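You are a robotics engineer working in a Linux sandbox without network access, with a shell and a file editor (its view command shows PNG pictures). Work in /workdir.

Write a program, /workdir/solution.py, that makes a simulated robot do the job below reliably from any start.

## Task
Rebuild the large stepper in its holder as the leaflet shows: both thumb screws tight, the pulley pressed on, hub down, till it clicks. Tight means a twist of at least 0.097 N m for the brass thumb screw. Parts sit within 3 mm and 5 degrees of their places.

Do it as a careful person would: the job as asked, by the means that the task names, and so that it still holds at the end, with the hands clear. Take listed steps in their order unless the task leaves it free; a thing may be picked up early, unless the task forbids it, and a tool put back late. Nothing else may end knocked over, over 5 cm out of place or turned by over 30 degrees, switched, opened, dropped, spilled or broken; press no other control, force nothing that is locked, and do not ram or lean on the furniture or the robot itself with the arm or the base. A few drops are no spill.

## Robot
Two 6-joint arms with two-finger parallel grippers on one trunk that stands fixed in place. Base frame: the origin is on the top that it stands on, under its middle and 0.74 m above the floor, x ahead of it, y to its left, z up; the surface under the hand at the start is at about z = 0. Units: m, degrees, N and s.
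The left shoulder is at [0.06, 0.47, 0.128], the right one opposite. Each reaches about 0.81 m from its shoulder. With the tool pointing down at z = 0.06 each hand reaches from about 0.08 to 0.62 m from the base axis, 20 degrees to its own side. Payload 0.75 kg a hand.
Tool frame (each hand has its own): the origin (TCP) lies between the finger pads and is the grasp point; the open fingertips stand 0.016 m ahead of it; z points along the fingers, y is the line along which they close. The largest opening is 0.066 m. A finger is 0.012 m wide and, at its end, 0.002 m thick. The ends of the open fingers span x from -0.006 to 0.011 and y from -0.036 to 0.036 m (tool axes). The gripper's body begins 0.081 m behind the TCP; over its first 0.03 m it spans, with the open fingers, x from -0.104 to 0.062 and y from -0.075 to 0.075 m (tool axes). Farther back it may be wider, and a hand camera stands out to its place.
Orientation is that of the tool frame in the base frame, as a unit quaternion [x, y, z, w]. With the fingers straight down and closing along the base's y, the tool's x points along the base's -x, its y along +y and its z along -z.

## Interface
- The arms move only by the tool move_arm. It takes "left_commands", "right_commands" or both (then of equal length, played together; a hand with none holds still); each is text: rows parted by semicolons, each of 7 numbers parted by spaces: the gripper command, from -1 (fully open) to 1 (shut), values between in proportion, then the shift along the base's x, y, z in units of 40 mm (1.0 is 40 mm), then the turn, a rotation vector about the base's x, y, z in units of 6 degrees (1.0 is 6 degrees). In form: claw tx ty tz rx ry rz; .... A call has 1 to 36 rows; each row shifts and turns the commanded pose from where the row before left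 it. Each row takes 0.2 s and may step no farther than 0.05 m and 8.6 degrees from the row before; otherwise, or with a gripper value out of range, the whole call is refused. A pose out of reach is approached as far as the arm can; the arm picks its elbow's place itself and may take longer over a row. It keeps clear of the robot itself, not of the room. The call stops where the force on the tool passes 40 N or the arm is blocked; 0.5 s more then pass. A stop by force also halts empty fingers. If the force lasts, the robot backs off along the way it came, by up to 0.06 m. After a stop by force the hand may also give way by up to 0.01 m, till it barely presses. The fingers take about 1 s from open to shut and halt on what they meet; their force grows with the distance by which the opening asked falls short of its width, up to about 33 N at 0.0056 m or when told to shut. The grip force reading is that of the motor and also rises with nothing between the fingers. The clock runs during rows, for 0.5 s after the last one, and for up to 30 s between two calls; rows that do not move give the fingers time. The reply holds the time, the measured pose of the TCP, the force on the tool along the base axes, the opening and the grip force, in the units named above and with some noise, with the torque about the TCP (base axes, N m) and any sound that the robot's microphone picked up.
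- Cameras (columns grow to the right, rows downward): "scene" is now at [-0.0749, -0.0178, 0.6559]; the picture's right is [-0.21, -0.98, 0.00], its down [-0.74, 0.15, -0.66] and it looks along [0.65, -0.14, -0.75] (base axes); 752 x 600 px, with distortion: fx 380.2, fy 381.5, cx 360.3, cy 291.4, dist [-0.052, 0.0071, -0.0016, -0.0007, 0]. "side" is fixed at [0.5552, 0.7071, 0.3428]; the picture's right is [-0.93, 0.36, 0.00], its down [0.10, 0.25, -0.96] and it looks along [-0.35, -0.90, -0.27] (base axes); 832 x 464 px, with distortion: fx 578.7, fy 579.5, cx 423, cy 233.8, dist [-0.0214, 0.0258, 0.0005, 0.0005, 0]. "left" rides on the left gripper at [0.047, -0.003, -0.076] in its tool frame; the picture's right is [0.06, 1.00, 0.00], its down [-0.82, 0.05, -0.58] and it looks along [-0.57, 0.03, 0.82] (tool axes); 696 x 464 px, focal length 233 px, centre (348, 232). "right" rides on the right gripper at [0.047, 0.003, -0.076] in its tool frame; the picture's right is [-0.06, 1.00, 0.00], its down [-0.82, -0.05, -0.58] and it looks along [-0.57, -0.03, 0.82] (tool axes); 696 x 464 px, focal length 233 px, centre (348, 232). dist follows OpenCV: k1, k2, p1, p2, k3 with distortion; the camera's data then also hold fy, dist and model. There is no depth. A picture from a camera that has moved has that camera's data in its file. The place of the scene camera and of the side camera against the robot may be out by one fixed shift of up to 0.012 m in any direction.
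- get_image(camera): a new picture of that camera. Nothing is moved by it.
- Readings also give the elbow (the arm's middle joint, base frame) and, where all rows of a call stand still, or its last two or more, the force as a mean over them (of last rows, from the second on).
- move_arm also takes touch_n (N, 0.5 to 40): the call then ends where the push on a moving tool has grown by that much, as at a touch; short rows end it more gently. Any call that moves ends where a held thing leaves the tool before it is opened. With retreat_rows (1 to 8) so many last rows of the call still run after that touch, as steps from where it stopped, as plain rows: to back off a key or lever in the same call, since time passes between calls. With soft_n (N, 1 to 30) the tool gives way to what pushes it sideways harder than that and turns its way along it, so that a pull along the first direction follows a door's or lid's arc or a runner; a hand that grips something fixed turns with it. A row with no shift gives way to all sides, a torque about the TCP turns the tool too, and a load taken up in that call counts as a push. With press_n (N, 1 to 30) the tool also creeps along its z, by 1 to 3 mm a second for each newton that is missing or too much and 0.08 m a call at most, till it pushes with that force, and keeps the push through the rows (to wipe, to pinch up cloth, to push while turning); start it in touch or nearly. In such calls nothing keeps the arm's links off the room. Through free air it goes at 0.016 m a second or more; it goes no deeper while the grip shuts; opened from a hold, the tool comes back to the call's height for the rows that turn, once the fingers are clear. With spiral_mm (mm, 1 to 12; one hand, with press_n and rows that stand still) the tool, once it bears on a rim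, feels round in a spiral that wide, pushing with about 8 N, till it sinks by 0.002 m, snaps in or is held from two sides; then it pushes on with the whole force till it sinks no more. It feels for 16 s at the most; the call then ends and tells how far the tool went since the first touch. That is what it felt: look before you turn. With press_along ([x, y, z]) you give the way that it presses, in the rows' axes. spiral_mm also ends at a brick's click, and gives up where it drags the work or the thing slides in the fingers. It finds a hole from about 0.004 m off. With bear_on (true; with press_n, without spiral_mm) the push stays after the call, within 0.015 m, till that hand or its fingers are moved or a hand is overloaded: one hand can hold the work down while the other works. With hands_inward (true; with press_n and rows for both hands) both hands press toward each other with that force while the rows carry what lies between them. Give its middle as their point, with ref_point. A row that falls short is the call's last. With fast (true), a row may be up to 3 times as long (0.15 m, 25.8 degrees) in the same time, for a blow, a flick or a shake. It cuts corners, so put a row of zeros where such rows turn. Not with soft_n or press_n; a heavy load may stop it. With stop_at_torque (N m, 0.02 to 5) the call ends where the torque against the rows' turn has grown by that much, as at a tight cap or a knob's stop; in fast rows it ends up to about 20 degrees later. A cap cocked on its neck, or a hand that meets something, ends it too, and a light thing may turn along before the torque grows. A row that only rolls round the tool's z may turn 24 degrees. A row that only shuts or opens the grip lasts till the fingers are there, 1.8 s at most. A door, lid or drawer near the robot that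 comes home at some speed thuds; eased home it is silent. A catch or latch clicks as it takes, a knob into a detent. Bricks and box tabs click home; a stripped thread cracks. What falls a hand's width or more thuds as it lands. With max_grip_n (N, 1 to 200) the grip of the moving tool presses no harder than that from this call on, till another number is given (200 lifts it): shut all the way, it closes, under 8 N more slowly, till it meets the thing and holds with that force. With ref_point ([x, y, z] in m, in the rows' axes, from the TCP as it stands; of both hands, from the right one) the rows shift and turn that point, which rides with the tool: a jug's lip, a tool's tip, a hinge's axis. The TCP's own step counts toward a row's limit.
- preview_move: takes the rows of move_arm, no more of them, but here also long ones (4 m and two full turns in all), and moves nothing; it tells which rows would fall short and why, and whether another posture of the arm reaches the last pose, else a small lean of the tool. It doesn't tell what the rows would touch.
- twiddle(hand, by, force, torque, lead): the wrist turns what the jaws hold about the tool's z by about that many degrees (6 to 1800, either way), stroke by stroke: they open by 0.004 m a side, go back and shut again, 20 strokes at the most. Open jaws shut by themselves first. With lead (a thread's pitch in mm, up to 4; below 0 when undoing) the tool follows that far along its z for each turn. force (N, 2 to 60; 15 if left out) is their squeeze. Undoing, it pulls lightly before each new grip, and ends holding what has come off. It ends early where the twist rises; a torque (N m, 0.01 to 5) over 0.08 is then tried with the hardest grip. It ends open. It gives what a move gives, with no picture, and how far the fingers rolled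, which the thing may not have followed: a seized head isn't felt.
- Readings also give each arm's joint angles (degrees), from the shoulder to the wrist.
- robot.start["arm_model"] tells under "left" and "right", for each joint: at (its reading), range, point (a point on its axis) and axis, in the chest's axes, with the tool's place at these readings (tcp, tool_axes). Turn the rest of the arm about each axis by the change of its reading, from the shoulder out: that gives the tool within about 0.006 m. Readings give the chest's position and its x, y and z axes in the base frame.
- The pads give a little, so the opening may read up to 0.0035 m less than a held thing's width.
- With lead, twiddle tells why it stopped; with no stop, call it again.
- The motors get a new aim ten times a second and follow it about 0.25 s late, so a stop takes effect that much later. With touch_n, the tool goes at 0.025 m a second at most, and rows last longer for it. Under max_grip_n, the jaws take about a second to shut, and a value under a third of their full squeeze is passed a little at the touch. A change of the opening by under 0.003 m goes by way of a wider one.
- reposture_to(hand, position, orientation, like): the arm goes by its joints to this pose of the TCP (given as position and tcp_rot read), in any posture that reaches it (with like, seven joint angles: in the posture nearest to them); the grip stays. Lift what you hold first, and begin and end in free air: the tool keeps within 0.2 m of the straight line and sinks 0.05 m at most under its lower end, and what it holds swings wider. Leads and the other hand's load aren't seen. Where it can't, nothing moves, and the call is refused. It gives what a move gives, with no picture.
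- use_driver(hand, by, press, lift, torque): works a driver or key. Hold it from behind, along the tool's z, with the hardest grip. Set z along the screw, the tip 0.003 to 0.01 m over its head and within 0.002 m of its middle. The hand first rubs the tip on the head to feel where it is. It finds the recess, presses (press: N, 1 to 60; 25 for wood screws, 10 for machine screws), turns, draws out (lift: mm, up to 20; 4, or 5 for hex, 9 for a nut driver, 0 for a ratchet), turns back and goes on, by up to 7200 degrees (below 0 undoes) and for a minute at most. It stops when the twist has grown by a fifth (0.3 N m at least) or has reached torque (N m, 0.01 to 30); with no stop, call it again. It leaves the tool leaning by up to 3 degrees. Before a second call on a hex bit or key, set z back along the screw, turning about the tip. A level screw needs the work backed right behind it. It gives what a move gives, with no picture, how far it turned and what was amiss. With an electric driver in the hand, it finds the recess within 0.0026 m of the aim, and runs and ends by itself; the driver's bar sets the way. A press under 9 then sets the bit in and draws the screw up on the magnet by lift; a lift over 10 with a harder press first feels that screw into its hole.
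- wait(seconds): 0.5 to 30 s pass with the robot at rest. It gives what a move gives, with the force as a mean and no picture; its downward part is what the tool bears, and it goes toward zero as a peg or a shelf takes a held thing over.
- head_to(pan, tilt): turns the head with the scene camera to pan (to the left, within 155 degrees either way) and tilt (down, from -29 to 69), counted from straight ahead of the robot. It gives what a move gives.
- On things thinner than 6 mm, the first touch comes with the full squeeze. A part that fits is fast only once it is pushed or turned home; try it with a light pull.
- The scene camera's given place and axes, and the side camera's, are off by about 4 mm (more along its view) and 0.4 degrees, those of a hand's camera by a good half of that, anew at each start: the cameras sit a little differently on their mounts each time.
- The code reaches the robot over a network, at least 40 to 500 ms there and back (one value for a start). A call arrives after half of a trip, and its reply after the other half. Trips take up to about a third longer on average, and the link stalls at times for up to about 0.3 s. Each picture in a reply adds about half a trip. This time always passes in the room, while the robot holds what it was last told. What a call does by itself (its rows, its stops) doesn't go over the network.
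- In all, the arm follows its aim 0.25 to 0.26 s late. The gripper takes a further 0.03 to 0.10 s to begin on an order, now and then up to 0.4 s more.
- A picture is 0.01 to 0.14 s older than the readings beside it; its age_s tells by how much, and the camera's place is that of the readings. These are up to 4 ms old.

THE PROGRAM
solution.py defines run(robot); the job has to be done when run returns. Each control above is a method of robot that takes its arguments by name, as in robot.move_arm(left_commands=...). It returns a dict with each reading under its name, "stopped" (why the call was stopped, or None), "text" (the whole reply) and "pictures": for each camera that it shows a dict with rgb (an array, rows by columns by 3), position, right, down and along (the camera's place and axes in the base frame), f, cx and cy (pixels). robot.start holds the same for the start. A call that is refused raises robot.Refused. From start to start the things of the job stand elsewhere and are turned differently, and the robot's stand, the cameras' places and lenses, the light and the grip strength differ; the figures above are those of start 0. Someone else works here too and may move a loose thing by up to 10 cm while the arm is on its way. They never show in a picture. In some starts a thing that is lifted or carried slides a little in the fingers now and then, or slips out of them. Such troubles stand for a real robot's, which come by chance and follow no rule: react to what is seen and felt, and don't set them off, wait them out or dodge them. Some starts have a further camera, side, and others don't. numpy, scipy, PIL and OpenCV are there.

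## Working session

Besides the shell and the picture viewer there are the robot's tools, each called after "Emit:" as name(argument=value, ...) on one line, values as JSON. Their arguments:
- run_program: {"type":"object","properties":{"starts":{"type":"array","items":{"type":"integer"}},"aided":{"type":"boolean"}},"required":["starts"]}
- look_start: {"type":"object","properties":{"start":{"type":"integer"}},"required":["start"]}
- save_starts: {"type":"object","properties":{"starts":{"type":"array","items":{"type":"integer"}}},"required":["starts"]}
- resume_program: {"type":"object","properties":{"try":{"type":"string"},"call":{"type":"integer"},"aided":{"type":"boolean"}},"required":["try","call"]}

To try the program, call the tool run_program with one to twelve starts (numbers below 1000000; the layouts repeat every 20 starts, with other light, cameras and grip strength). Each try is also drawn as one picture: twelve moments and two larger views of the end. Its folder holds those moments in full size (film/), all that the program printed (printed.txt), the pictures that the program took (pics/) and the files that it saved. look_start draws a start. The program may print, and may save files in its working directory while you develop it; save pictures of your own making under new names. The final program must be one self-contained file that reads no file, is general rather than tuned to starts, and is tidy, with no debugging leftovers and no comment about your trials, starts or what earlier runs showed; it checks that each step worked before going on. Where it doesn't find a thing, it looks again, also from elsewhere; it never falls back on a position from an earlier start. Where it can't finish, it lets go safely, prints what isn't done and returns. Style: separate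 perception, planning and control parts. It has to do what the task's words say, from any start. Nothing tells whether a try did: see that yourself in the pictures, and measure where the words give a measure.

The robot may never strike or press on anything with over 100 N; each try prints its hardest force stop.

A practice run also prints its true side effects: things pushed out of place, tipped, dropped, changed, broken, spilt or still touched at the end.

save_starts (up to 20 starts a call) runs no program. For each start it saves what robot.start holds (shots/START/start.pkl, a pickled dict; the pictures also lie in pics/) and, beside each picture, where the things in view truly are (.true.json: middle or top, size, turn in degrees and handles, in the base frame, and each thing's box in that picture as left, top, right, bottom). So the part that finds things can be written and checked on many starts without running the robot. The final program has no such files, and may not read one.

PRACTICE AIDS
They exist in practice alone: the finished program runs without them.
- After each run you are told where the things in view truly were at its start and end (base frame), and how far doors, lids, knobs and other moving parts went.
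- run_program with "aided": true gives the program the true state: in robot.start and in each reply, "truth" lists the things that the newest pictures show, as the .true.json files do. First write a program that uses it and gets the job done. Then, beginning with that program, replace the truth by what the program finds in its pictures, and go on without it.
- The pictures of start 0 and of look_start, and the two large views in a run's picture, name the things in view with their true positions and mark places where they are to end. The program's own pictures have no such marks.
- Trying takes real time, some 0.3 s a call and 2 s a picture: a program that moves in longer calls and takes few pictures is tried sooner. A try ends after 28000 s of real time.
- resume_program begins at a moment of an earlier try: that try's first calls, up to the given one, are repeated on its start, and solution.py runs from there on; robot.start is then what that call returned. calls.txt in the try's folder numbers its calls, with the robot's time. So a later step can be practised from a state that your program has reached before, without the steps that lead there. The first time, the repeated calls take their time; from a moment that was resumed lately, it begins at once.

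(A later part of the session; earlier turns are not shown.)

```bash
cd /workdir && cat src/b_shapes.py src/h_control.py
```

```text
# =============================================================================
# Shapes of the things. Sizes are written in mm; z is a part's axis, from its foot.
# =============================================================================
def circle(radius, centre=(0, 0), count=40):
    """An outline: points, counter-clockwise, and their outward normals."""
    a = (np.arange(count) + 0.5) * 2 * np.pi / count
    normals = np.c_[np.cos(a), np.sin(a)]
    return normals * radius + centre, normals


def rectangle(width, depth, corner=0.0, centre=(0, 0), count=14):
    points, normals = [], []
    half = np.array([width, depth]) / 2 - corner
    for side in range(4):
        normal = np.round([np.cos(side * np.pi / 2), np.sin(side * np.pi / 2)])
        along = np.array([-normal[1], normal[0]])
        for s in (np.arange(count) + 0.5) * 2 / count - 1:
            points.append((normal + along * s) * half + normal * corner)
            normals.append(normal)
        for a in np.array([15, 45, 75] if corner else []) * DEG:
            outward = normal * np.cos(a) + along * np.sin(a)
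            points.append((normal + along) * half + outward * corner)
            normals.append(outward)
    return np.array(points) + centre, np.array(normals)


@dataclass
class Edges:
    """Points on the edges that a camera should see, in a shape's frame."""
    points: np.ndarray
    tangents: np.ndarray
    outward: np.ndarray     # for the rim of a dark hole the way out of it, else zero
    weights: np.ndarray
    curve: np.ndarray       # which edge each point belongs to

    def __getitem__(self, keep):
        return Edges(*(values[keep] for values in vars(self).values()))


class Shape:
    """A rigid thing made of convex bodies, with the edges that show in pictures."""

    def __init__(self):
        self.curves, self.walls, self.blocks, self.skin = [], [], [], []

    def line(self, start, end, count=12, weight=1.0):
        start, end = np.array(start) * MM, np.array(end) * MM
        points = start + np.outer((np.arange(count) + 0.5) / count, end - start)
        self.curves.append((points, np.tile(unit(end - start), (count, 1)), 0 * points, np.full(count, weight)))

    def rim(self, outline, z, weight=1.0, dark=False):
        points, normals = outline
        zero = np.zeros(len(points))
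        self.curves.append((np.c_[points, zero + z] * MM, np.c_[-normals[:, 1], normals[:, 0], zero],
                            np.c_[normals, zero] * dark, zero + weight))

    def solid(self, corners, faces=None):
        """A convex body that hides what is behind it."""
        corners = np.array(corners) * MM
        faces = ConvexHull(corners).equations[:, :3] if faces is None else faces
        faces = np.unique(np.round(faces, 3), axis=0)
        self.blocks.append(np.c_[faces, (corners @ faces.T).max(axis=0)])
        self.skin.append(corners)

    def block(self, outline, low, high):
        points, normals = outline
        self.solid(np.vstack([np.c_[points, np.full(len(points), z)] for z in (low, high)]),
                   np.vstack([np.c_[normals, np.zeros(len(normals))], Z, -Z]))

    def prism(self, outline, low, high, top=1.0, foot=1.0, wall=1.0):
        """A block with its upper rim, lower rim and sides as edges of the given weights."""
        self.block(outline, low, high)
        for z, weight in ((high, top), (low, foot)):
            if weight:
                self.rim(outline, z, weight)
        if wall:
            count = int(np.clip((high - low) / 2, 3, 16))
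            heights = low + (high - low) * (np.arange(count) + 0.5) / count
            self.walls.append((outline[0] * MM, outline[1], heights * MM, wall))

    def edges(self, eye):
        """All edges as seen from the point eye, the outlines of round sides included."""
        curves = list(self.curves)
        for points, normals, heights, weight in self.walls:
            facing = ((eye[:2] - points) * normals).sum(axis=1)
            following = np.roll(facing, -1)
            for side in (facing > 0) & (following <= 0), (facing <= 0) & (following > 0):
                i = int(np.argmax(side))
                share = facing[i] / (facing[i] - following[i]) if side[i] else 0.0
                foot = points[i] + share * (points[(i + 1) % len(points)] - points[i])
                line = np.c_[np.tile(foot, (len(heights), 1)), heights]
                curves.append((line, np.tile(Z, (len(heights), 1)), 0 * line, np.full(len(heights), weight * side[i])))
        numbers = np.repeat(np.arange(len(curves)), [len(c[0]) for c in curves])
        return Edges(*(np.concatenate(column) for column in zip(*curves)), numbers)

    def hides(self, points, eye, margin):
        """Which points lie behind the shape, grown by margin, as seen from eye."""
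        hidden = np.zeros(len(points), bool)
        for planes in self.blocks:
            near = planes[:, :3] @ eye - planes[:, 3] - margin
            far = points @ planes[:, :3].T - planes[:, 3] - margin
            crossing = near / np.where(np.abs(near - far) < 1e-12, 1e-12, near - far)
            enter = np.where(near > 0, np.where(far < 0, crossing, 2.0), 0.0).max(axis=1)
            leave = np.where((near <= 0) & (far > 0), crossing, 1.0).min(axis=1)
            hidden |= enter < leave
        return hidden


MOTOR_WIDTH = 56.4
SCREW_HOLES = ((21.65, 21.65), (-21.65, -21.65))
ROTOR_LENGTH = 56.5     # over both bearings
FINGERTIP = 16.7    # ahead of the TCP
FULL_OPENING = 66 * MM
BOARD_HEIGHT = 9 * MM


def holder_shape():
    shape = Shape()
    plate, top, outer, inner, chamfer, gap = 12, 16.6, 36.1, 29.3, 30.3, 11.1
    shape.prism(rectangle(130, 110, 4.6, count=22), 0, plate - 0.2, foot=0.5, wall=0)
    wall, middle, stub = outer - inner, (outer + inner) / 2, (outer + gap) / 2
    for width, depth, centre in ((wall, 2 * outer, (middle, 0)), (wall, 2 * outer, (-middle, 0)),
                                 (2 * outer, wall, (0, middle)), (outer - gap, wall, (stub, -middle)),
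                                 (outer - gap, wall, (-stub, -middle))):
        shape.block(rectangle(width, depth, centre=centre, count=2), plate, top)
    for half, z, weight in ((outer, top, 1), (outer, plate, 1), (inner, plate, 1), (chamfer, top, 0.5)):
        corners = [(gap, -half), (half, -half), (half, half), (-half, half), (-half, -half), (-gap, -half)]
        for a, b, count in zip(corners, corners[1:], (6, 18, 18, 18, 6)):
            shape.line((*a, z), (*b, z), count, weight)
    for x, z in itertools.product((gap, -gap), (plate, top)):
        shape.line((x, -inner, z), (x, -outer, z), 2, 0.5)
    return shape


def housing_shape(low, high):
    """The square body that both caps and the stator have, with its two screw holes."""
    shape = Shape()
    shape.prism(rectangle(MOTOR_WIDTH, MOTOR_WIDTH, 5), low, high, foot=0.6)
    for hole in SCREW_HOLES:
        shape.rim(circle(2.85, hole, 16), high, 2, dark=True)
    return shape


def rear_cap_shape():
    shape = housing_shape(0, 16)
    for radius, z, weight in ((24.7, 17.6, 0.5), (21, 18.6, 0.5), (13.3, 16, 1)):
        shape.rim(circle(radius), z, weight)
    shape.prism(rectangle(18.2, 7, centre=(0, -MOTOR_WIDTH / 2 - 3.5), count=5), 3.6, 9.5, top=2, foot=0.5, wall=0)
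    return shape


def stator_shape():
    shape = housing_shape(0.3, 40)
    shape.rim(circle(25), 40)
    return shape


def front_cap_shape():
    shape = housing_shape(2.5, 18.4)
    shape.prism(circle(19), 18.4, 20.15, top=0.7, foot=0, wall=0)
    shape.rim(circle(5.65, count=20), 20.15, dark=True)
    return shape


def rotor_shape():
    shape = Shape()
    for radius, low, high in ((12.8, 0, 8), (16, 13.9, 44.3), (12.8, 48.7, 56.5), (5.15, 56.5, 67.7), (3.15, 67.7, 85)):
        shape.prism(circle(radius, count=32 if radius > 6 else 20), low, high)
    for radius in 11, 6.8:
        shape.rim(circle(radius, count=24), ROTOR_LENGTH)
    return shape


def pulley_shape():
    shape = Shape()
    shape.prism(circle(11), 0, 9)
    shape.prism(circle(9.6), 9, 18, top=0, foot=0, wall=0.3)
    shape.prism(circle(11), 18, 19, foot=0, wall=0)
    shape.rim(circle(3.4, count=20), 19, dark=True)
    return shape


def screw_shape(in_sleeve=False):
    shape = Shape()
    if in_sleeve:
        shape.prism(circle(6.9, count=16), 0, 34, foot=0.5)
    shape.prism(circle(2.48, count=12), 34 * in_sleeve, 62, top=0, foot=2 * (not in_sleeve))
    shape.prism(circle(5.05, count=16), 62, 67, top=0)
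    shape.prism(circle(7.43, count=24), 67, 79, top=0)
    shape.rim(circle(7.25, count=24), 79)
    return shape


def sleeve_shape():
    shape = Shape()
    shape.prism(circle(6.9, count=16), 0, 34)
    return shape


def finger_section(opening, side, back):
    """The corners (mm, tool frame) of a finger's cross-section, that far back from its tip."""
    across = opening / MM / 2 + np.array([0.101 * back - 0.12, 0.473 * back + 1.38])
    return np.array([(x, side * y, FINGERTIP - back) for x in (-1.77 - 0.362 * back, 8.15 + 0.19 * back) for y in across])


def fingers_shape(opening):
    shape = Shape()
    for side in (1, -1):
        far_inner, far_outer, near_inner, near_outer = np.moveaxis(
            [finger_section(opening, side, back) for back in (0, 3, 30, 55, 75)], 1, 0)
        shape.line(far_inner[0], near_inner[0] - X, 8, 2)
        shape.line(far_inner[1], far_inner[3], 30)
        shape.line(near_outer[1], near_outer[2], 24)
        shape.solid(np.vstack([finger_section(opening, side, back) for back in (0, 62)]))
        root = finger_section(opening, side, 75)
        shape.solid([(x, y, z) for x in (-30, 33) for y in root[:2, 1] for z in (-47, -80)])
    return shape


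@dataclass(frozen=True, eq=False)
class Kind:
    """What is known of a sort of part beforehand. Lengths in mm."""
    name: str
    shape: Shape
    height: float
    symmetry: int           # how many times it looks the same in one turn; 0 for a round part
    waist: float            # the height of its bulk's middle
    girth: float            # and its width there
    seat: float = 0.0       # how high its foot lies in the finished motor, over the holder's foot
    gates: tuple = ()       # the heights over its seat at which it has to enter something
    play: float = 0.0       # how far off the middle of its seat it may sit
    width: float = 0.0      # across which the fingers take it from above
    grip: tuple = ()        # the lowest and highest point of the side that they take then
    mass: float = 0.0       # kg, roughly

    def middle(self, T):
        return carry(T, Z * self.waist * MM)

    def rest(self, tipped=0.0):
        """Its pose on a level floor with its middle over the origin, when tipped about its y by a multiple of 90 degrees."""
        height = abs(np.sin(tipped)) * self.girth / 2 + np.cos(tipped) * (self.waist - self.height * (np.cos(tipped) < 0))
        if self is SCREW:
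            tipped *= 0.953     # its point lies on the floor too
        return pose(Z * height * MM) @ turn(Y * tipped) @ pose(-Z * self.waist * MM)

    def on_table(self, point, yaw, tipped=0.0):
        """A resting pose with its middle over a point, between the table's height and a board's."""
        return standing(*point[:2], (self is not HOLDER) * BOARD_HEIGHT / 2, yaw) @ self.rest(tipped)

    def resting_doubt(self, T, across_mm, yaw_deg):
        """How far it may be from T, when it rests about so somewhere on the table."""
        lean = 0.05 if self is HOLDER else 7 if self.symmetry or tilt_of(T) > 45 * DEG else 2
        level = adjoint(pose(Z * self.waist * MM, T[:3, :3].T))
        return level @ spread((across_mm, across_mm, 0.05 if self is HOLDER else 4.5), (lean, lean, yaw_deg)) @ level.T


HOLDER = Kind("holder", holder_shape(), 17, 1, 15, 72)
REAR_CAP = Kind("rear end cap", rear_cap_shape(), 18.5, 1, 9, MOTOR_WIDTH,
                seat=12, gates=(4.8,), play=0.7, width=MOTOR_WIDTH, grip=(7.5, 16), mass=0.09)
STATOR = Kind("stator", stator_shape(), 40, 2, 20, MOTOR_WIDTH,
              seat=28, gates=(2.5,), play=0.2, width=MOTOR_WIDTH, grip=(24, 40), mass=0.48)
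ROTOR = Kind("rotor", rotor_shape(), 85, 0, 29, 32,
             seat=21, gates=(47, 30.6, 7), play=0.2, width=10.2, grip=(59.5, 67.5), mass=0.18)
FRONT_CAP = Kind("front end cap", front_cap_shape(), 20, 2, 10, MOTOR_WIDTH,
                 seat=65.5, gates=(40.5, 12, 2.5), play=0.2, width=MOTOR_WIDTH, grip=(8, 18), mass=0.09)
SCREW = Kind("thumb screw", screw_shape(), 79, 0, 73, 14.8,
             seat=22, gates=(62, 46, 6), play=0.3, width=14.8, grip=(69, 79), mass=0.03)
PULLEY = Kind("pulley", pulley_shape(), 19, 0, 9.5, 22,
              seat=87.5, gates=(18.5,), play=0.1, width=22, grip=(4, 19), mass=0.02)
SLEEVED_SCREW, SLEEVE = screw_shape(in_sleeve=True), sleeve_shape()
END_FOR_END = pose(Z * 57.3 * MM) @ turn(X * np.pi)     # leaves a rotor looking the same, but for its shaft


# =============================================================================
# Control: moving a soft arm to where it is wanted
# =============================================================================
class Trouble(Exception):
    """A step didn't work."""


def claw_for(opening):
    return float(np.clip(1 - 2 * opening / FULL_OPENING, -1, 1))


class Slack:
    """A Kalman filter for how far the joints come to rest behind their aim."""
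    AIM, CENTRE, FRICTION, SAG = (slice(k, k + 6) for k in (0, 6, 12, 18))
    GIVE = np.array([0, 2.2, 1.6, 3.3, 3.3, 0]) * DEG       # for each kg of load and m of lever

    def __init__(self, linkage):
        self.linkage, self.load = linkage, 0.0
        self.state = np.r_[np.zeros(12), 0.25, 0.68, 0.4, 0.09, 0.08, 0.25, 0, 1.9, 1.5, 1.8, 1.8, 0] * DEG
        self.P = np.diag(np.r_[np.zeros(6), np.full(6, 0.08), 0.04, 0.1, 0.06, 0.03, 0.03, 0.04, 0, 0.3, 0.4, 0.8, 0.8, 0] * DEG) ** 2

    def terms(self, angles, heading):
        """The lag as a matrix on the state, and the part of it that the load adds."""
        axes, jacobian = self.linkage.forward(angles)[:3, :3], self.linkage.jacobian(angles)
        lever = axes[2] @ jacobian[:3]
        by_aim = -np.linalg.pinv(jacobian, 1e-3) @ np.block([[axes.T, np.zeros((3, 3))], [np.zeros((3, 3)), np.eye(3)]])
        return np.hstack([by_aim, np.eye(6), np.diag(heading), np.diag(lever)]), self.load * self.GIVE * lever

    def lag(self, angles, heading):
        """heading: the way that each joint turned last, or zero for one that is to stay without creeping."""
        matrix, by_load = self.terms(angles, heading)
        return matrix @ self.state + by_load

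    def doubt_aim(self):
        self.P[self.AIM], self.P[:, self.AIM] = 0, 0
        self.P[self.AIM, self.AIM] = spread((4, 4, 8), 1)

    def drift(self, amount):
        self.P[self.AIM, self.AIM] += spread(0.03, 0.01)
        self.P[self.CENTRE, self.CENTRE] += np.eye(6) * amount ** 2

    def learn(self, angles, heading, lag, moved):
        """Takes in the lag of the joints that moved. Gives how far the robot's aim lies from the one kept here."""
        matrix, by_load = self.terms(angles, heading)
        matrix, surprise = matrix[moved], (lag - by_load - matrix @ self.state)[moved]
        noise = matrix[:, self.AIM] @ spread(0.8, 0.08) @ matrix[:, self.AIM].T + np.eye(len(matrix)) * (0.08 * DEG) ** 2
        expected = matrix @ self.P @ matrix.T + noise
        expected *= max(1.0, surprise @ np.linalg.solve(expected, surprise) / 16)
        gain = self.P @ matrix.T @ np.linalg.inv(expected)
        self.state += gain @ surprise
        self.P -= gain @ matrix @ self.P
        offset, self.state[self.AIM] = self.state[self.AIM].copy(), 0
        return offset


class Arm:
    """Drives one hand. Rows are steps from the robot's last aim, so that aim is kept here."""
    MOST_ROWS = 36
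    GRID = 0.1 * MM         # the robot keeps its aim to this
    DEAD = 0.05 * DEG       # a joint is left alone for less than this
    STICKY = np.array([0.25, 0.1, 0.25, 0, 0, 0]) * DEG     # and a large one for less than this, if others can make up
    FEEL = 20 * DEG
    CARE = 1 / np.r_[0.3 * MM, 0.3 * MM, 2 * MM, 0.7 * DEG, 0.7 * DEG, 0.3 * DEG]

    def __init__(self, robot, hand):
        self.robot, self.hand, self.linkage = robot, hand, hand.linkage
        self.claw = -1.0
        self.slack = Slack(self.linkage)
        self.reply, self.heard = robot.start, ""
        self.guess_aim()

    def reading(self, what):
        return np.asarray(self.reply[f"{self.hand.name}_{what}"])

    def guess_aim(self):
        self.aim = self.linkage.forward(self.hand.angles + self.slack.lag(self.hand.angles, np.zeros(6)))
        self.slack.doubt_aim()

    def note(self, reply):
        self.reply = reply
        self.heard += " ".join(line for line in reply["text"].splitlines() if line.startswith("heard"))
        self.hand.note_reading(read_pose(reply, self.hand.name))
        self.hand.opening = float(self.reading("opening"))
        return reply

    def send(self, aims, still=0):
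        """Plays aims as rows, as many as each needs, and then rows that stand still."""
        rows = []
        for aim in aims:
            start = self.aim
            count = int(max(np.linalg.norm((aim - start)[:3, 3]) / 0.048,
                            np.linalg.norm(rotation_vector(aim @ inverse(start))) / (8.4 * DEG))) + 1
            for share in np.arange(1, count + 1) / count:
                goal = blend(start, aim, share)
                shift = np.round((goal - self.aim)[:3, 3] / self.GRID) * self.GRID
                rows.append(np.r_[shift / 0.04, rotation_vector(goal @ inverse(self.aim)) / (6 * DEG)])
                self.aim = pose(self.aim[:3, 3] + shift, goal[:3, :3])
        self.play(rows + [np.zeros(6)] * still)

    def play(self, rows, **options):
        for part in np.array_split(rows, (len(rows) - 1) // self.MOST_ROWS + 1):
            text = "; ".join(" ".join(f"{value:.5f}" for value in (self.claw, *row)) for row in part)
            reply = self.note(self.robot.move_arm(**{self.hand.name + "_commands": text}, **options))
            if reply["stopped"] or "out of reach" in reply["text"]:
                self.guess_aim()
            if reply["stopped"]:
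                raise Trouble(f"the {self.hand.name} arm was stopped: {reply['stopped']}")

    def follow_angles(self, targets, still=1, free=True):
        """Takes the joints through angles, aiming past each by its slack. free: nothing is being touched."""
        start = passed = self.hand.angles
        heading, stretch, doubled, aims = np.zeros(6), np.zeros(6), np.zeros(6, bool), []
        for target in targets:
            step = np.where(np.abs(target - passed) > self.DEAD, target - passed, 0)
            back = step * heading < 0
            stretch, doubled = np.where(back, 0, stretch) + np.abs(step), doubled | back
            heading, passed = np.where(step, np.sign(step), heading), passed + step
            aims.append(self.linkage.forward(passed + self.slack.lag(passed, heading)))
        self.send(aims, still)
        self.slack.drift(0.02 * DEG + 0.002 * np.linalg.norm(self.hand.angles - start))
        moved = stretch > np.where(doubled, 2.0, 0.4) * DEG
        if free and moved.any():
            offset = self.slack.learn(self.hand.angles, heading, self.linkage.solve(self.aim) - self.hand.angles, moved)
            self.aim = pose(offset[:3]) @ self.aim @ turn(offset[3:])

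    def paced(self, corners, step):
        """Joint angles along straight lines through true poses, at most step apart and closer at the ends."""
        lengths = [max(np.linalg.norm((B - A)[:3, 3]) / step, np.linalg.norm(rotation_vector(B @ inverse(A))) / (7.5 * DEG), 1e-6)
                   for A, B in zip(corners, corners[1:])]
        marks = np.r_[0, np.cumsum(lengths)]
        paces = np.ones(int(np.ceil(marks[-1])))
        if len(paces) > 2 and step > 5 * MM:
            paces = np.r_[0.4, paces[1:], 0.5, 0.25]
        places = np.interp(np.cumsum(paces) / paces.sum() * marks[-1], marks, np.arange(len(corners)))
        numbers = np.minimum(places.astype(int), len(corners) - 2)
        return [self.hand.angles_for(blend(corners[k], corners[k + 1], place - k)) for k, place in zip(numbers, places)]

    def travel(self, goal, load=()):
        """Up, across and down, with a pause before each change of way so that the joints catch up."""
        route = plan_route(self.hand, goal, load)
        up, across = self.paced([self.hand.T, route[0]], 0.025), self.paced(route, 0.04)
        self.follow_angles(up + across + across[-1:] * 2 + self.paced([route[-1], goal], 0.025), still=2)

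    def move(self, goal, step=0.01, **options):
        self.follow_angles(self.paced([self.hand.T, goal], step), **options)

    def bring(self, work, goal, step=0.008, **options):
        """Brings work, a frame that rides with the tool, to the goal. The wrist makes up for joints that stay."""
        hand = self.hand
        riding = inverse(hand.T) @ work
        target = hand.angles_for(goal @ inverse(riding))
        stays = np.abs(target - hand.angles) < self.STICKY
        motion = self.CARE[:, None] * (adjoint(inverse(riding)) @ self.linkage.jacobian(target))
        target[~stays] += np.linalg.lstsq(motion[:, ~stays], motion[:, stays] @ (target - hand.angles)[stays], rcond=None)[0]
        target[stays] = hand.angles[stays]
        self.move(hand.pose_for(target), step, **options)

    def relax(self):
        """Stays where it is and stops pushing."""
        self.follow_angles([self.hand.angles], still=0)

    def set_opening(self, opening, squeeze=200):
        self.claw = claw_for(opening)
        self.play([np.zeros(6)], max_grip_n=squeeze)

    def roll(self, angle, pace=23 * DEG):
        """Turns the last joint alone."""
        count = int(np.ceil(abs(angle) / pace))
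        self.aim = self.aim @ turn(Z * angle)
        self.play([np.r_[0, 0, 0, self.aim[:3, 2] * angle / count / (6 * DEG)]] * count)

    def feel(self):
        """One short, slow roll. Gives the torque that it took (N m), the joint's own friction included."""
        self.roll(self.FEEL, self.FEEL / 4)
        return -float(self.reading("wrist_torque") @ self.hand.T[:3, 2])
```

```bash
cd /workdir && cat src/g_planning.py src/e_belief.py
```

```text
# =============================================================================
# Planning: which hand takes a part and how, and the ways between
# =============================================================================
TRAVEL_HEIGHT = 0.128       # above the upright screws and the finished motor
ARRIVAL = 18                # mm; how far above its first gate a part arrives
PAD_MIDDLE = 3.0            # mm; along the tool's x
STEEPEST = 57 * DEG         # the most that the tool is tilted
TWIST_OPENING = 25 * MM     # clear of a screw's head and of the shaft beside it
TRUNK = np.c_[circle(0.045, count=8)[0], np.full(8, 0.6)]


def tool_pose(heading, tilt):
    """The fingers point down, or by tilt towards the heading; the camera is then on the under side."""
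    return turn(Z * heading) @ turn(Y * (np.pi - tilt))


def slant(T):
    """How far a tool pose is from pointing down."""
    return np.pi - tilt_of(T)


def raised(T, height):
    return pose(Z * height) @ T


@dataclass(eq=False)
class Grip:
    """A way to hold a part, in the part's frame."""
    T: np.ndarray           # the tool's pose
    touch: np.ndarray       # the point between the fingertips
    width: float

    @property
    def approach_opening(self):
        return min(FULL_OPENING, self.width + 20 * MM)


def release_opening(width):
    return min(FULL_OPENING, width + 9 * MM)


def top_grip(kind, heading, tilt):
    """Takes an upright part with the fingertips as low as they may go."""
    T = tool_pose(heading, tilt)
    low, high = kind.grip
    tip = np.array([PAD_MIDDLE, 0, FINGERTIP])
    sag = carry(T, tip)[2] - carry(T, finger_section(0, 1, 0))[:, 2].min()
    touch = tip - Z * min(3.0, (high - low) / 3)
    return Grip(pose((Z * (low + sag - carry(T, tip)[2]) - carry(T, touch) * [1, 1, 0]) * MM) @ T, Z * low * MM, kind.width * MM)


def waist_grip(kind, heading, tilt):
    """Takes a part round its middle, however it lies."""
    pad = np.array([PAD_MIDDLE, 0, FINGERTIP - np.clip(kind.girth / 5, 3, 6)])
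    return Grip(pose(Z * kind.waist * MM) @ tool_pose(heading, tilt) @ pose(-pad * MM), Z * kind.waist * MM, kind.girth * MM)


def end_grip(heading, side):
    """Takes a lying rotor by its bearings' outer faces, which stay free when it has rolled against something."""
    middle, pad = Z * ROTOR_LENGTH / 2 * MM, np.array([PAD_MIDDLE, 0, FINGERTIP + 7])
    return Grip(pose(middle) @ tool_pose(heading, np.pi / 2) @ turn(Z * side * np.pi / 2) @ pose(-pad * MM), middle, ROTOR_LENGTH * MM)


def twist_grip(heading, tilt, roll, aside):
    """Takes a thumb screw's head, which then lies aside (mm) of the axis that the wrist rolls about."""
    low = SCREW.grip[0]
    T = pose(Z * (low + 3) * MM) @ tool_pose(heading, tilt) @ turn(Z * roll) @ pose(np.array([-aside, 0, 3 - FINGERTIP]) * MM)
    return Grip(T, Z * low * MM, SCREW.width * MM)


def grips(kind, T):
    """The ways to take a part that rests at T."""
    if is_upright(T):
        headings = (90, 270) if kind is REAR_CAP else range(0, 360, 90 if kind.symmetry else 20)    # never on the plug
        return [top_grip(kind, heading * DEG, tilt * DEG) for heading in headings for tilt in (-15, 0, 10, 20, 30, 38, 45)]
    headings = np.arctan2(T[2, 1], T[2, 0]) + np.arange(0, 360, 180 if tilt_of(T) < 135 * DEG else 30) * DEG
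    found = [waist_grip(kind, heading, tilt * DEG) for heading in headings for tilt in range(-180, 180, 5)]
    if kind is ROTOR:
        found += [end_grip(heading * DEG, side) for heading in range(0, 360, 10) for side in (1, -1)]
    return [grip for grip in found if slant(T @ grip.T) < STEEPEST]


@functools.lru_cache(maxsize=32)
def gripper_points(opening):
    """Points all over the fingers, and over the gripper's body up to the wrist, in the tool's frame."""
    fingers = np.vstack([finger_section(opening, side, back) for side in (1, -1) for back in (0, 6, 14, 24, 36, 50, 64)])
    across = np.linspace(-75, 75, 11)
    front = [(x, y, -81) for x in np.linspace(-104, 62, 12) for y in across]
    sides = [(x, y, z) for x in (-104, 62) for y in across for z in (-96, -111)]
    wrist = [(*point, z) for point in circle(45, count=8)[0] for z in (-150, -200)]
    return fingers * MM, np.array(front + sides + wrist) * MM


class Obstacles:
    """The table's things as outlines with heights, and the leaflet as a slope."""

    def __init__(self, bodies, leaflet):
        """bodies: the corners of each convex body, and how far they may be off."""
        self.leaflet = leaflet
        self.columns = [(ConvexHull(corners[:, :2]).equations, corners[:, 2].max(), doubt) for corners, doubt in bodies]
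        self.boxes = np.array([np.r_[corners[:, :2].min(axis=0), corners.max(axis=0)] for corners, _ in bodies])

    def clearance(self, points, matters=0.03):
        """How far the points keep from everything, up to the distance that matters."""
        low, high = points.min(axis=0) - matters, points.max(axis=0) + matters
        near = (self.boxes[:, :2] < high[:2]).all(axis=1) & (self.boxes[:, 2:] > low).all(axis=1)
        gaps = [np.maximum((points[:, :2] @ sides[:, :2].T + sides[:, 2]).max(axis=1) - doubt, points[:, 2] - top).min()
                for sides, top, doubt in itertools.compress(self.columns, near)]
        return min(gaps + [matters, self.leaflet.clearance(points).min()])


def strain(hand, T):
    """How near a pose brings the arm to its limits: 0 is easy, infinite is out of the question."""
    _, shoulder, elbow, forearm, pitch, roll = hand.angles_for(T) / DEG
    bend = elbow - hand.linkage.crank / DEG
    margins = np.array([(bend - 14) / 36, (shoulder + 24) / 10, (67 - shoulder) / 6, (80 - abs(forearm)) / 35,
                        (pitch - 15) / 20, (121 - pitch) / 8, (166 - abs(roll)) / 20])
    return np.inf if margins.min() < 0 else float((np.clip(1 - margins, 0, 1) ** 2).sum() * 3 + abs(roll) / 1200)


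def crowding(obstacles, T, opening):
    """The same for how near the gripper comes to other things, and its body to the boards."""
    fingers, body = (carry(T, group) for group in gripper_points(opening))
    fingers, body = obstacles.clearance(fingers) / MM, min(obstacles.clearance(body), body[:, 2].min() - BOARD_HEIGHT) / MM
    if fingers < 0.5 or body < 5:
        return np.inf
    return 2 * np.clip(1 - fingers / 8, 0, 1) ** 2 + 3 * np.clip(1 - body / 25, 0, 1) ** 2


def pose_cost(hand, T, rise, obstacles, opening):
    """The cost of coming down to a tool pose from rise above it."""
    cost = strain(hand, T) if slant(T) < STEEPEST else np.inf
    cost = cost if cost == np.inf else max(cost, strain(hand, raised(T, rise)))
    camera_over = T[2, 0] > 0.1
    return cost if cost == np.inf else cost + crowding(obstacles, T, opening) + slant(T) ** 2 + 0.25 * camera_over


def overhang(shape, T, tool):
    """How far a tool pose has to rise for the fingertips to be level with the top of a shape."""
    return carry(T, np.vstack(shape.skin))[:, 2].max() - carry(tool, gripper_points(0.0)[0])[:, 2].min()


@dataclass
class Plan:
    cost: float
    hand: Hand
    grip: Grip


def cheapest(options, cost=lambda option: option.cost):
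    return min((option for option in options if cost(option) < np.inf), key=cost, default=None)


class Planner:
    """Finds ways for one part, from where it rests to its seat or to a better place on the table."""
    DETOUR = 8.0        # the cost of handling it once more

    def __init__(self, hands, kind, seat, obstacles, places):
        self.hands, self.kind, self.seat, self.obstacles, self.places = hands, kind, seat, obstacles, places
        self.settings = {}

    def takings(self, T, options):
        """Every hand and grip that can take it from T, the easiest first."""
        plans = [Plan(pose_cost(hand, T @ grip.T, overhang(self.kind.shape, T, T @ grip.T) + 0.03, self.obstacles,
                                grip.approach_opening), hand, grip) for hand in self.hands for grip in options]
        return sorted((plan for plan in plans if plan.cost < np.inf), key=lambda plan: plan.cost)

    def setting(self, hand, hold, width):
        """The cost of setting it on its seat with the tool at hold in its frame, and its best turn there."""
        kind = self.kind
        options = [(pose_cost(hand, self.seat @ turn(Z * yaw) @ hold, (kind.gates[0] + ARRIVAL) * MM, self.obstacles,
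                              release_opening(width)), yaw)
                   for yaw in np.arange(0, 360, 360 // kind.symmetry if kind.symmetry else 15) * DEG]
        return min(options)

    def transfer(self, T):
        """The easiest way to take it from T straight to its seat, or None. Only a screw goes there from lying."""
        def total(plan):
            key = (plan.hand, *np.round(plan.grip.T[:3] if self.kind.symmetry else plan.grip.T[2:3], 3).ravel())
            if key not in self.settings:
                self.settings[key] = self.setting(plan.hand, plan.grip.T, plan.grip.width)[0]
            return Plan(plan.cost + self.settings[key], plan.hand, plan.grip)
        options = [grip for grip in grips(self.kind, T) if slant(grip.T) < STEEPEST] if is_upright(T) or self.kind is SCREW else []
        return cheapest(map(total, self.takings(T, options)))

    def outlook(self, T):
        """What is left to do once it rests at T."""
        if is_upright(T) or self.kind is SCREW:
            plan = self.transfer(T)
            return plan.cost if plan else np.inf
        plans = self.takings(T, [grip for grip in grips(self.kind, T) if slant(grip.T) < STEEPEST][1::2])
        return plans[0].cost + self.DETOUR if plans else np.inf

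    def free_places(self, lying, count):
        """Places with room for it, near the seat but not too near, and apart from each other."""
        radius = ((0.5 * self.kind.height if lying else 0.7 * self.kind.girth) + 14) * MM
        chosen = []
        for point, room in sorted(self.places, key=lambda place: np.linalg.norm(place[0] - self.seat[:3, 3])):
            if (room > radius and self.obstacles.clearance(point[None], 0.1) > radius
                    and all(np.linalg.norm(point - other) > 0.06 for other in chosen)):
                chosen.append(point)
        return chosen[:count]

    def puttings(self, hand, hold, width, lying):
        """The poses on the table that it can be given with this hold, each with its cost, the easiest first."""
        kind, options = self.kind, []
        by_ends = abs(hold[2, 1]) > 0.7
        heading = np.arctan2(hold[1, 2], hold[0, 2]) if by_ends else np.arctan2(-hold[0, 1], hold[1, 1])
        for tipped in (np.pi / 2, -np.pi / 2) if lying else (0.0,):
            rest = pose(X * np.sin(tipped) * (kind.waist - kind.height / 2) * MM) @ kind.rest(tipped) @ turn(-Z * heading)
            for point in self.free_places(lying, 12) if slant(rest @ hold) < STEEPEST else ():
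                goals = [standing(*point, yaw * DEG) @ rest for yaw in range(0, 360, 30)]
                costs = [(pose_cost(hand, goal @ hold, 0.06, self.obstacles, release_opening(width)), goal) for goal in goals]
                options += costs if lying else [min(costs, key=lambda option: option[0])]
        return sorted((option for option in options if option[0] < np.inf), key=lambda option: option[0])

    def putting(self, hand, hold, width, ways=(False, True)):
        """The best of those poses, upright if that can be done, with the cost of all that follows. Or None."""
        for lying in ways:
            if not (self.kind.symmetry if lying else self.kind is SCREW):
                options = self.puttings(hand, hold, width, lying)[:60 if lying else 5]
                best = cheapest([(cost + self.outlook(goal), goal) for cost, goal in options], lambda option: option[0])
                if best:
                    return best
        return None

    def relay(self, T):
        """The easiest way to take it from T to a place where it rests better, or None."""
        takings = self.takings(T, grips(self.kind, T))
        for lying in False, True:
            able = [plan for plan in takings if (slant(plan.grip.T) < STEEPEST) != lying]
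            found = [(plan, self.putting(plan.hand, plan.grip.T, plan.grip.width, [lying])) for plan in able[:2 if lying else 8]]
            best = cheapest(Plan(plan.cost + putting[0], plan.hand, plan.grip) for plan, putting in found if putting)
            if best:
                return best
        return None


def plan_twist(hands, screw, obstacles):
    """The hand that turns a screw, and its heading and tilt in the screw's frame: as upright as the reach allows."""
    options = []
    for hand, tilt in itertools.product(hands, np.arange(0, 16, 2) * DEG):
        heading = np.arctan2(*(screw.T[:3, 3] - hand.linkage.shoulder)[1::-1]) - yaw_of(screw.T)
        cost = pose_cost(hand, screw.T @ twist_grip(heading, tilt, 0.0, 0.0).T, 0.0, obstacles, TWIST_OPENING)
        options.append((cost + (tilt / (6 * DEG)) ** 2, hand, heading, tilt))
    return cheapest(options, lambda option: option[0])


def plan_viewpoint(hand, point, distance, obstacles, swings=range(-90, 91, 30)):
    """An easy tool pose with the point that far ahead of the fingers, and its cost."""
    bearing = np.arctan2(*(point - hand.linkage.shoulder)[1::-1])
    options = []
    for swung, tilt in itertools.product(np.array(swings) * DEG, np.array([0, 12, 24, 36, 46]) * DEG):
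        T = pose(point) @ tool_pose(bearing + swung, tilt) @ pose((-0.02, 0, -distance))
        options.append((pose_cost(hand, T, 0.0, obstacles, FULL_OPENING) + 0.1 * swung ** 2, T))
    return min(options, key=lambda option: option[0])[::-1]


def within_reach(linkage, T):
    """The pose, drawn level towards the shoulder if the arm would be stretched."""
    wrist = T[:3, 3] - T[:3, 2] * linkage.hand - linkage.shoulder
    farthest = np.sqrt(max((0.98 * (linkage.upper + linkage.fore)) ** 2 - wrist[2] ** 2, 0.01))
    level = wrist * [1, 1, 0]
    return pose(-unit(level) * max(0.0, np.linalg.norm(level) - farthest)) @ T


def plan_route(hand, goal, load):
    """Tool poses from over here to over the goal, above everything. load is points in the tool's frame."""
    start, linkage = hand.T, hand.linkage
    points = np.vstack([*gripper_points(hand.opening), *load])
    first, last = hand.angles, hand.angles_for(goal)
    wrists = [T[:3, 3] - T[:3, 2] * linkage.hand for T in (start, goal)]
    count = int(max(np.abs(last - first).max() / (10 * DEG), np.linalg.norm(wrists[1] - wrists[0]) / 0.04)) + 2
    route = []
    for share in np.linspace(0, 1, count):
        T = hand.pose_for(first + share * (last - first))
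        T[:3, 3] = wrists[0] + share * (wrists[1] - wrists[0]) + T[:3, 2] * linkage.hand
        route.append(within_reach(linkage, raised(T, max(0.0, TRAVEL_HEIGHT - carry(T, points)[:, 2].min()))))
    return route


# =============================================================================
# Perception, part 2: one Kalman filter for the arms' errors, the cameras and the things
# =============================================================================
@dataclass
class Estimate:
    """A pose, and its twist for each error of the filter's state."""
    T: np.ndarray
    J: np.ndarray

    def __matmul__(self, other):
        if isinstance(other, Estimate):
            return Estimate(self.T @ other.T, adjoint(inverse(other.T)) @ self.J + other.J)
        return Estimate(self.T @ other, adjoint(inverse(other)) @ self.J)

    def inverse(self):
        return Estimate(inverse(self.T), -adjoint(self.T) @ self.J)


class Belief:
    """Named states, each a pose or six joint offsets, with their joint covariance."""
    SIZE = 6 * 20

    def __init__(self):
        self.values, self.slots = {}, {}
        self.P = np.zeros((self.SIZE, self.SIZE))

    def put(self, key, value, noise):
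        """Sets a state. Given an Estimate, its error stays tied to the others."""
        slot = self.slots.setdefault(key, slice(6 * len(self.slots), 6 * len(self.slots) + 6))
        tied = isinstance(value, Estimate)
        change = np.eye(self.SIZE)
        change[slot] = value.J if tied else 0
        self.P = change @ self.P @ change.T
        self.P[slot, slot] += noise
        self.values[key] = value.T if tied else value

    def get(self, key):
        return Estimate(self.values[key], np.eye(self.SIZE)[self.slots[key]])

    def exact(self, T):
        return Estimate(T, np.zeros((6, self.SIZE)))

    def loosen(self, key, noise):
        self.P[self.slots[key], self.slots[key]] += noise

    def covariance(self, estimate):
        return estimate.J @ self.P @ estimate.J.T

    def update(self, estimate, T, information, floor=np.zeros((6, 6)), pull=np.zeros(6)):
        """Takes in that the estimate was measured as T; floor is an error that the measurement can't get under."""
        soften = np.linalg.inv(np.eye(6) + information @ floor)
        pull = soften @ (information @ to_twist(inverse(estimate.T) @ T) + pull)
        information = soften @ information
        gain = self.P @ estimate.J.T @ np.linalg.inv(np.eye(6) + information @ self.covariance(estimate))
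        step = gain @ pull
        self.P = self.P - gain @ information @ estimate.J @ self.P
        self.P = (self.P + self.P.T) / 2
        for key, slot in self.slots.items():
            value = self.values[key]
            self.values[key] = value + step[slot] if value.ndim == 1 else value @ from_twist(step[slot])


class Thing:
    """A part and where it is believed to be: on the table (no parent), in a hand or on another part."""

    def __init__(self, belief, kind):
        self.belief, self.kind = belief, kind
        self.shape, self.parent = kind.shape, None
        self.found = False          # there is a belief about where it is
        self.identified = False     # a hand's camera has seen it closely, and which way round it stands
        self.guises = []            # till then, other shapes and poses (in its frame) that would look alike from afar
        self.tries = 0              # at its seat, since it was last taken up
        self.guided = False         # though it is held, it is deep in a bore

    @property
    def T(self):
        return self.estimate().T

    @property
    def held(self):
        return isinstance(self.parent, Hand)

    @property
    def seated(self):
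        return isinstance(self.parent, Thing)

    @property
    def middle(self):
        return self.kind.middle(self.T)

    def estimate(self):
        own = self.belief.get(self)
        return own if self.parent is None else self.parent.estimate() @ own

    def set_loose(self, T, noise):
        self.parent, self.found, self.identified, self.guises = None, True, False, []
        self.belief.put(self, T, noise)

    def lose(self):
        self.attach(None, 0.0)
        self.found = self.identified = False

    def attach(self, parent, noise):
        """From now on it moves with the parent."""
        estimate = self.estimate()
        self.belief.put(self, estimate if parent is None else parent.estimate().inverse() @ estimate, noise)
        self.parent, self.tries = parent, 0

    def freedom(self, shift_mm, turn_deg):
        """The covariance of a move of that size, in the ways that the thing can move where it is."""
        if self.held and self.guided:
            return spread((min(shift_mm, 0.5), min(shift_mm, 0.5), shift_mm), min(turn_deg, 1))
        if self.held:
            tips = adjoint(inverse(self.T) @ self.parent.T @ pose(Z * FINGERTIP * MM))
            return tips @ spread(shift_mm * np.array([1, 0.3, 1]), turn_deg * np.array([0.4, 1, 0.4])) @ tips.T
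        if self.seated:
            return spread(shift_mm * self.kind.play * np.array([0.3, 0.3, 0]), (0, 0, turn_deg))
        if self.kind is HOLDER:
            return spread((shift_mm, shift_mm, 0), (0, 0, turn_deg))
        return spread(shift_mm, turn_deg)

    def slides(self):
        """Moves, in its own frame, that a held thing may have made: down, and round the line between the fingertips."""
        T, tips = self.T, self.parent.T @ pose(Z * FINGERTIP * MM)
        return [inverse(T) @ pose(-Z * drop * MM) @ tips @ turn(Y * swung * DEG) @ inverse(tips) @ T
                for drop in (0, 4, 8, 13, 18, 24) for swung in ((0,) if self.guided else (0, -9, 9))]

    def loosen(self, shift_mm, turn_deg):
        """Allows that it has moved."""
        self.belief.loosen(self, self.freedom(shift_mm, turn_deg))

    def relabel(self, T):
        """Moves its frame, as when it turns out to stand another way round."""
        self.belief.put(self, self.belief.get(self) @ T, 0.0)


class Hand:
    """Where a hand and its camera truly are, for the joint angles that are read."""
    DRIFT = spread(0.9, 0.35)       # what the offsets don't explain
    DRIFT_SPAN = 30 * DEG           # the joints' travel over which that error is forgotten

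    def __init__(self, belief, name, start):
        self.belief, self.name = belief, name
        self.linkage = Linkage(start["arm_model"][name], np.array(start["chest position"]))
        self.angles = self.linkage.solve(read_pose(start, name))
        self.opening = start[name + "_opening"]
        self.given_mount = inverse(read_pose(start, name)) @ View(start["pictures"][name]).place
        belief.put((name, "offsets"), np.zeros(6), np.diag(np.array([1.5, 1.0, 1.0, 3.0, 1.5, 3.0]) * DEG) ** 2)
        belief.put((name, "base"), np.eye(4), spread(3, 0.2))
        belief.put((name, "tip"), np.eye(4), spread(1, 0.3))
        belief.put((name, "drift"), np.eye(4), self.DRIFT)
        belief.put((name, "mount"), self.given_mount, spread(2, 0.2))

    def state(self, what):
        return self.belief.get((self.name, what))

    @property
    def T(self):
        return self.estimate().T

    def estimate(self):
        offsets = self.state("offsets")
        angles = self.angles + offsets.T
        links = Estimate(self.linkage.forward(angles), self.linkage.jacobian(angles) @ offsets.J)
        return self.state("base") @ links @ self.state("tip") @ self.state("drift")

    def camera(self):
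        return self.estimate() @ self.state("mount")

    def angles_for(self, T):
        """The joint angles that will be read when the tool truly is at T."""
        base, tip, drift, offsets = (self.belief.values[self.name, what] for what in ("base", "tip", "drift", "offsets"))
        return self.linkage.solve(inverse(base) @ T @ inverse(tip @ drift)) - offsets

    def pose_for(self, angles):
        base, tip, drift, offsets = (self.belief.values[self.name, what] for what in ("base", "tip", "drift", "offsets"))
        return base @ self.linkage.forward(angles + offsets) @ tip @ drift

    def note_reading(self, T):
        angles = self.linkage.solve(T)
        kept = np.exp(-np.linalg.norm(angles - self.angles) / self.DRIFT_SPAN)
        drift = self.state("drift")
        self.belief.put((self.name, "drift"), Estimate(blend(np.eye(4), drift.T, kept), drift.J * kept),
                        self.DRIFT * (1 - kept ** 2) + spread(0.1, 0.04))
        self.angles = angles


def read_pose(reply, name):
    return pose(reply[name + "_position"], Rotation.from_quat(reply[name + "_tcp_rot"]).as_matrix())
```

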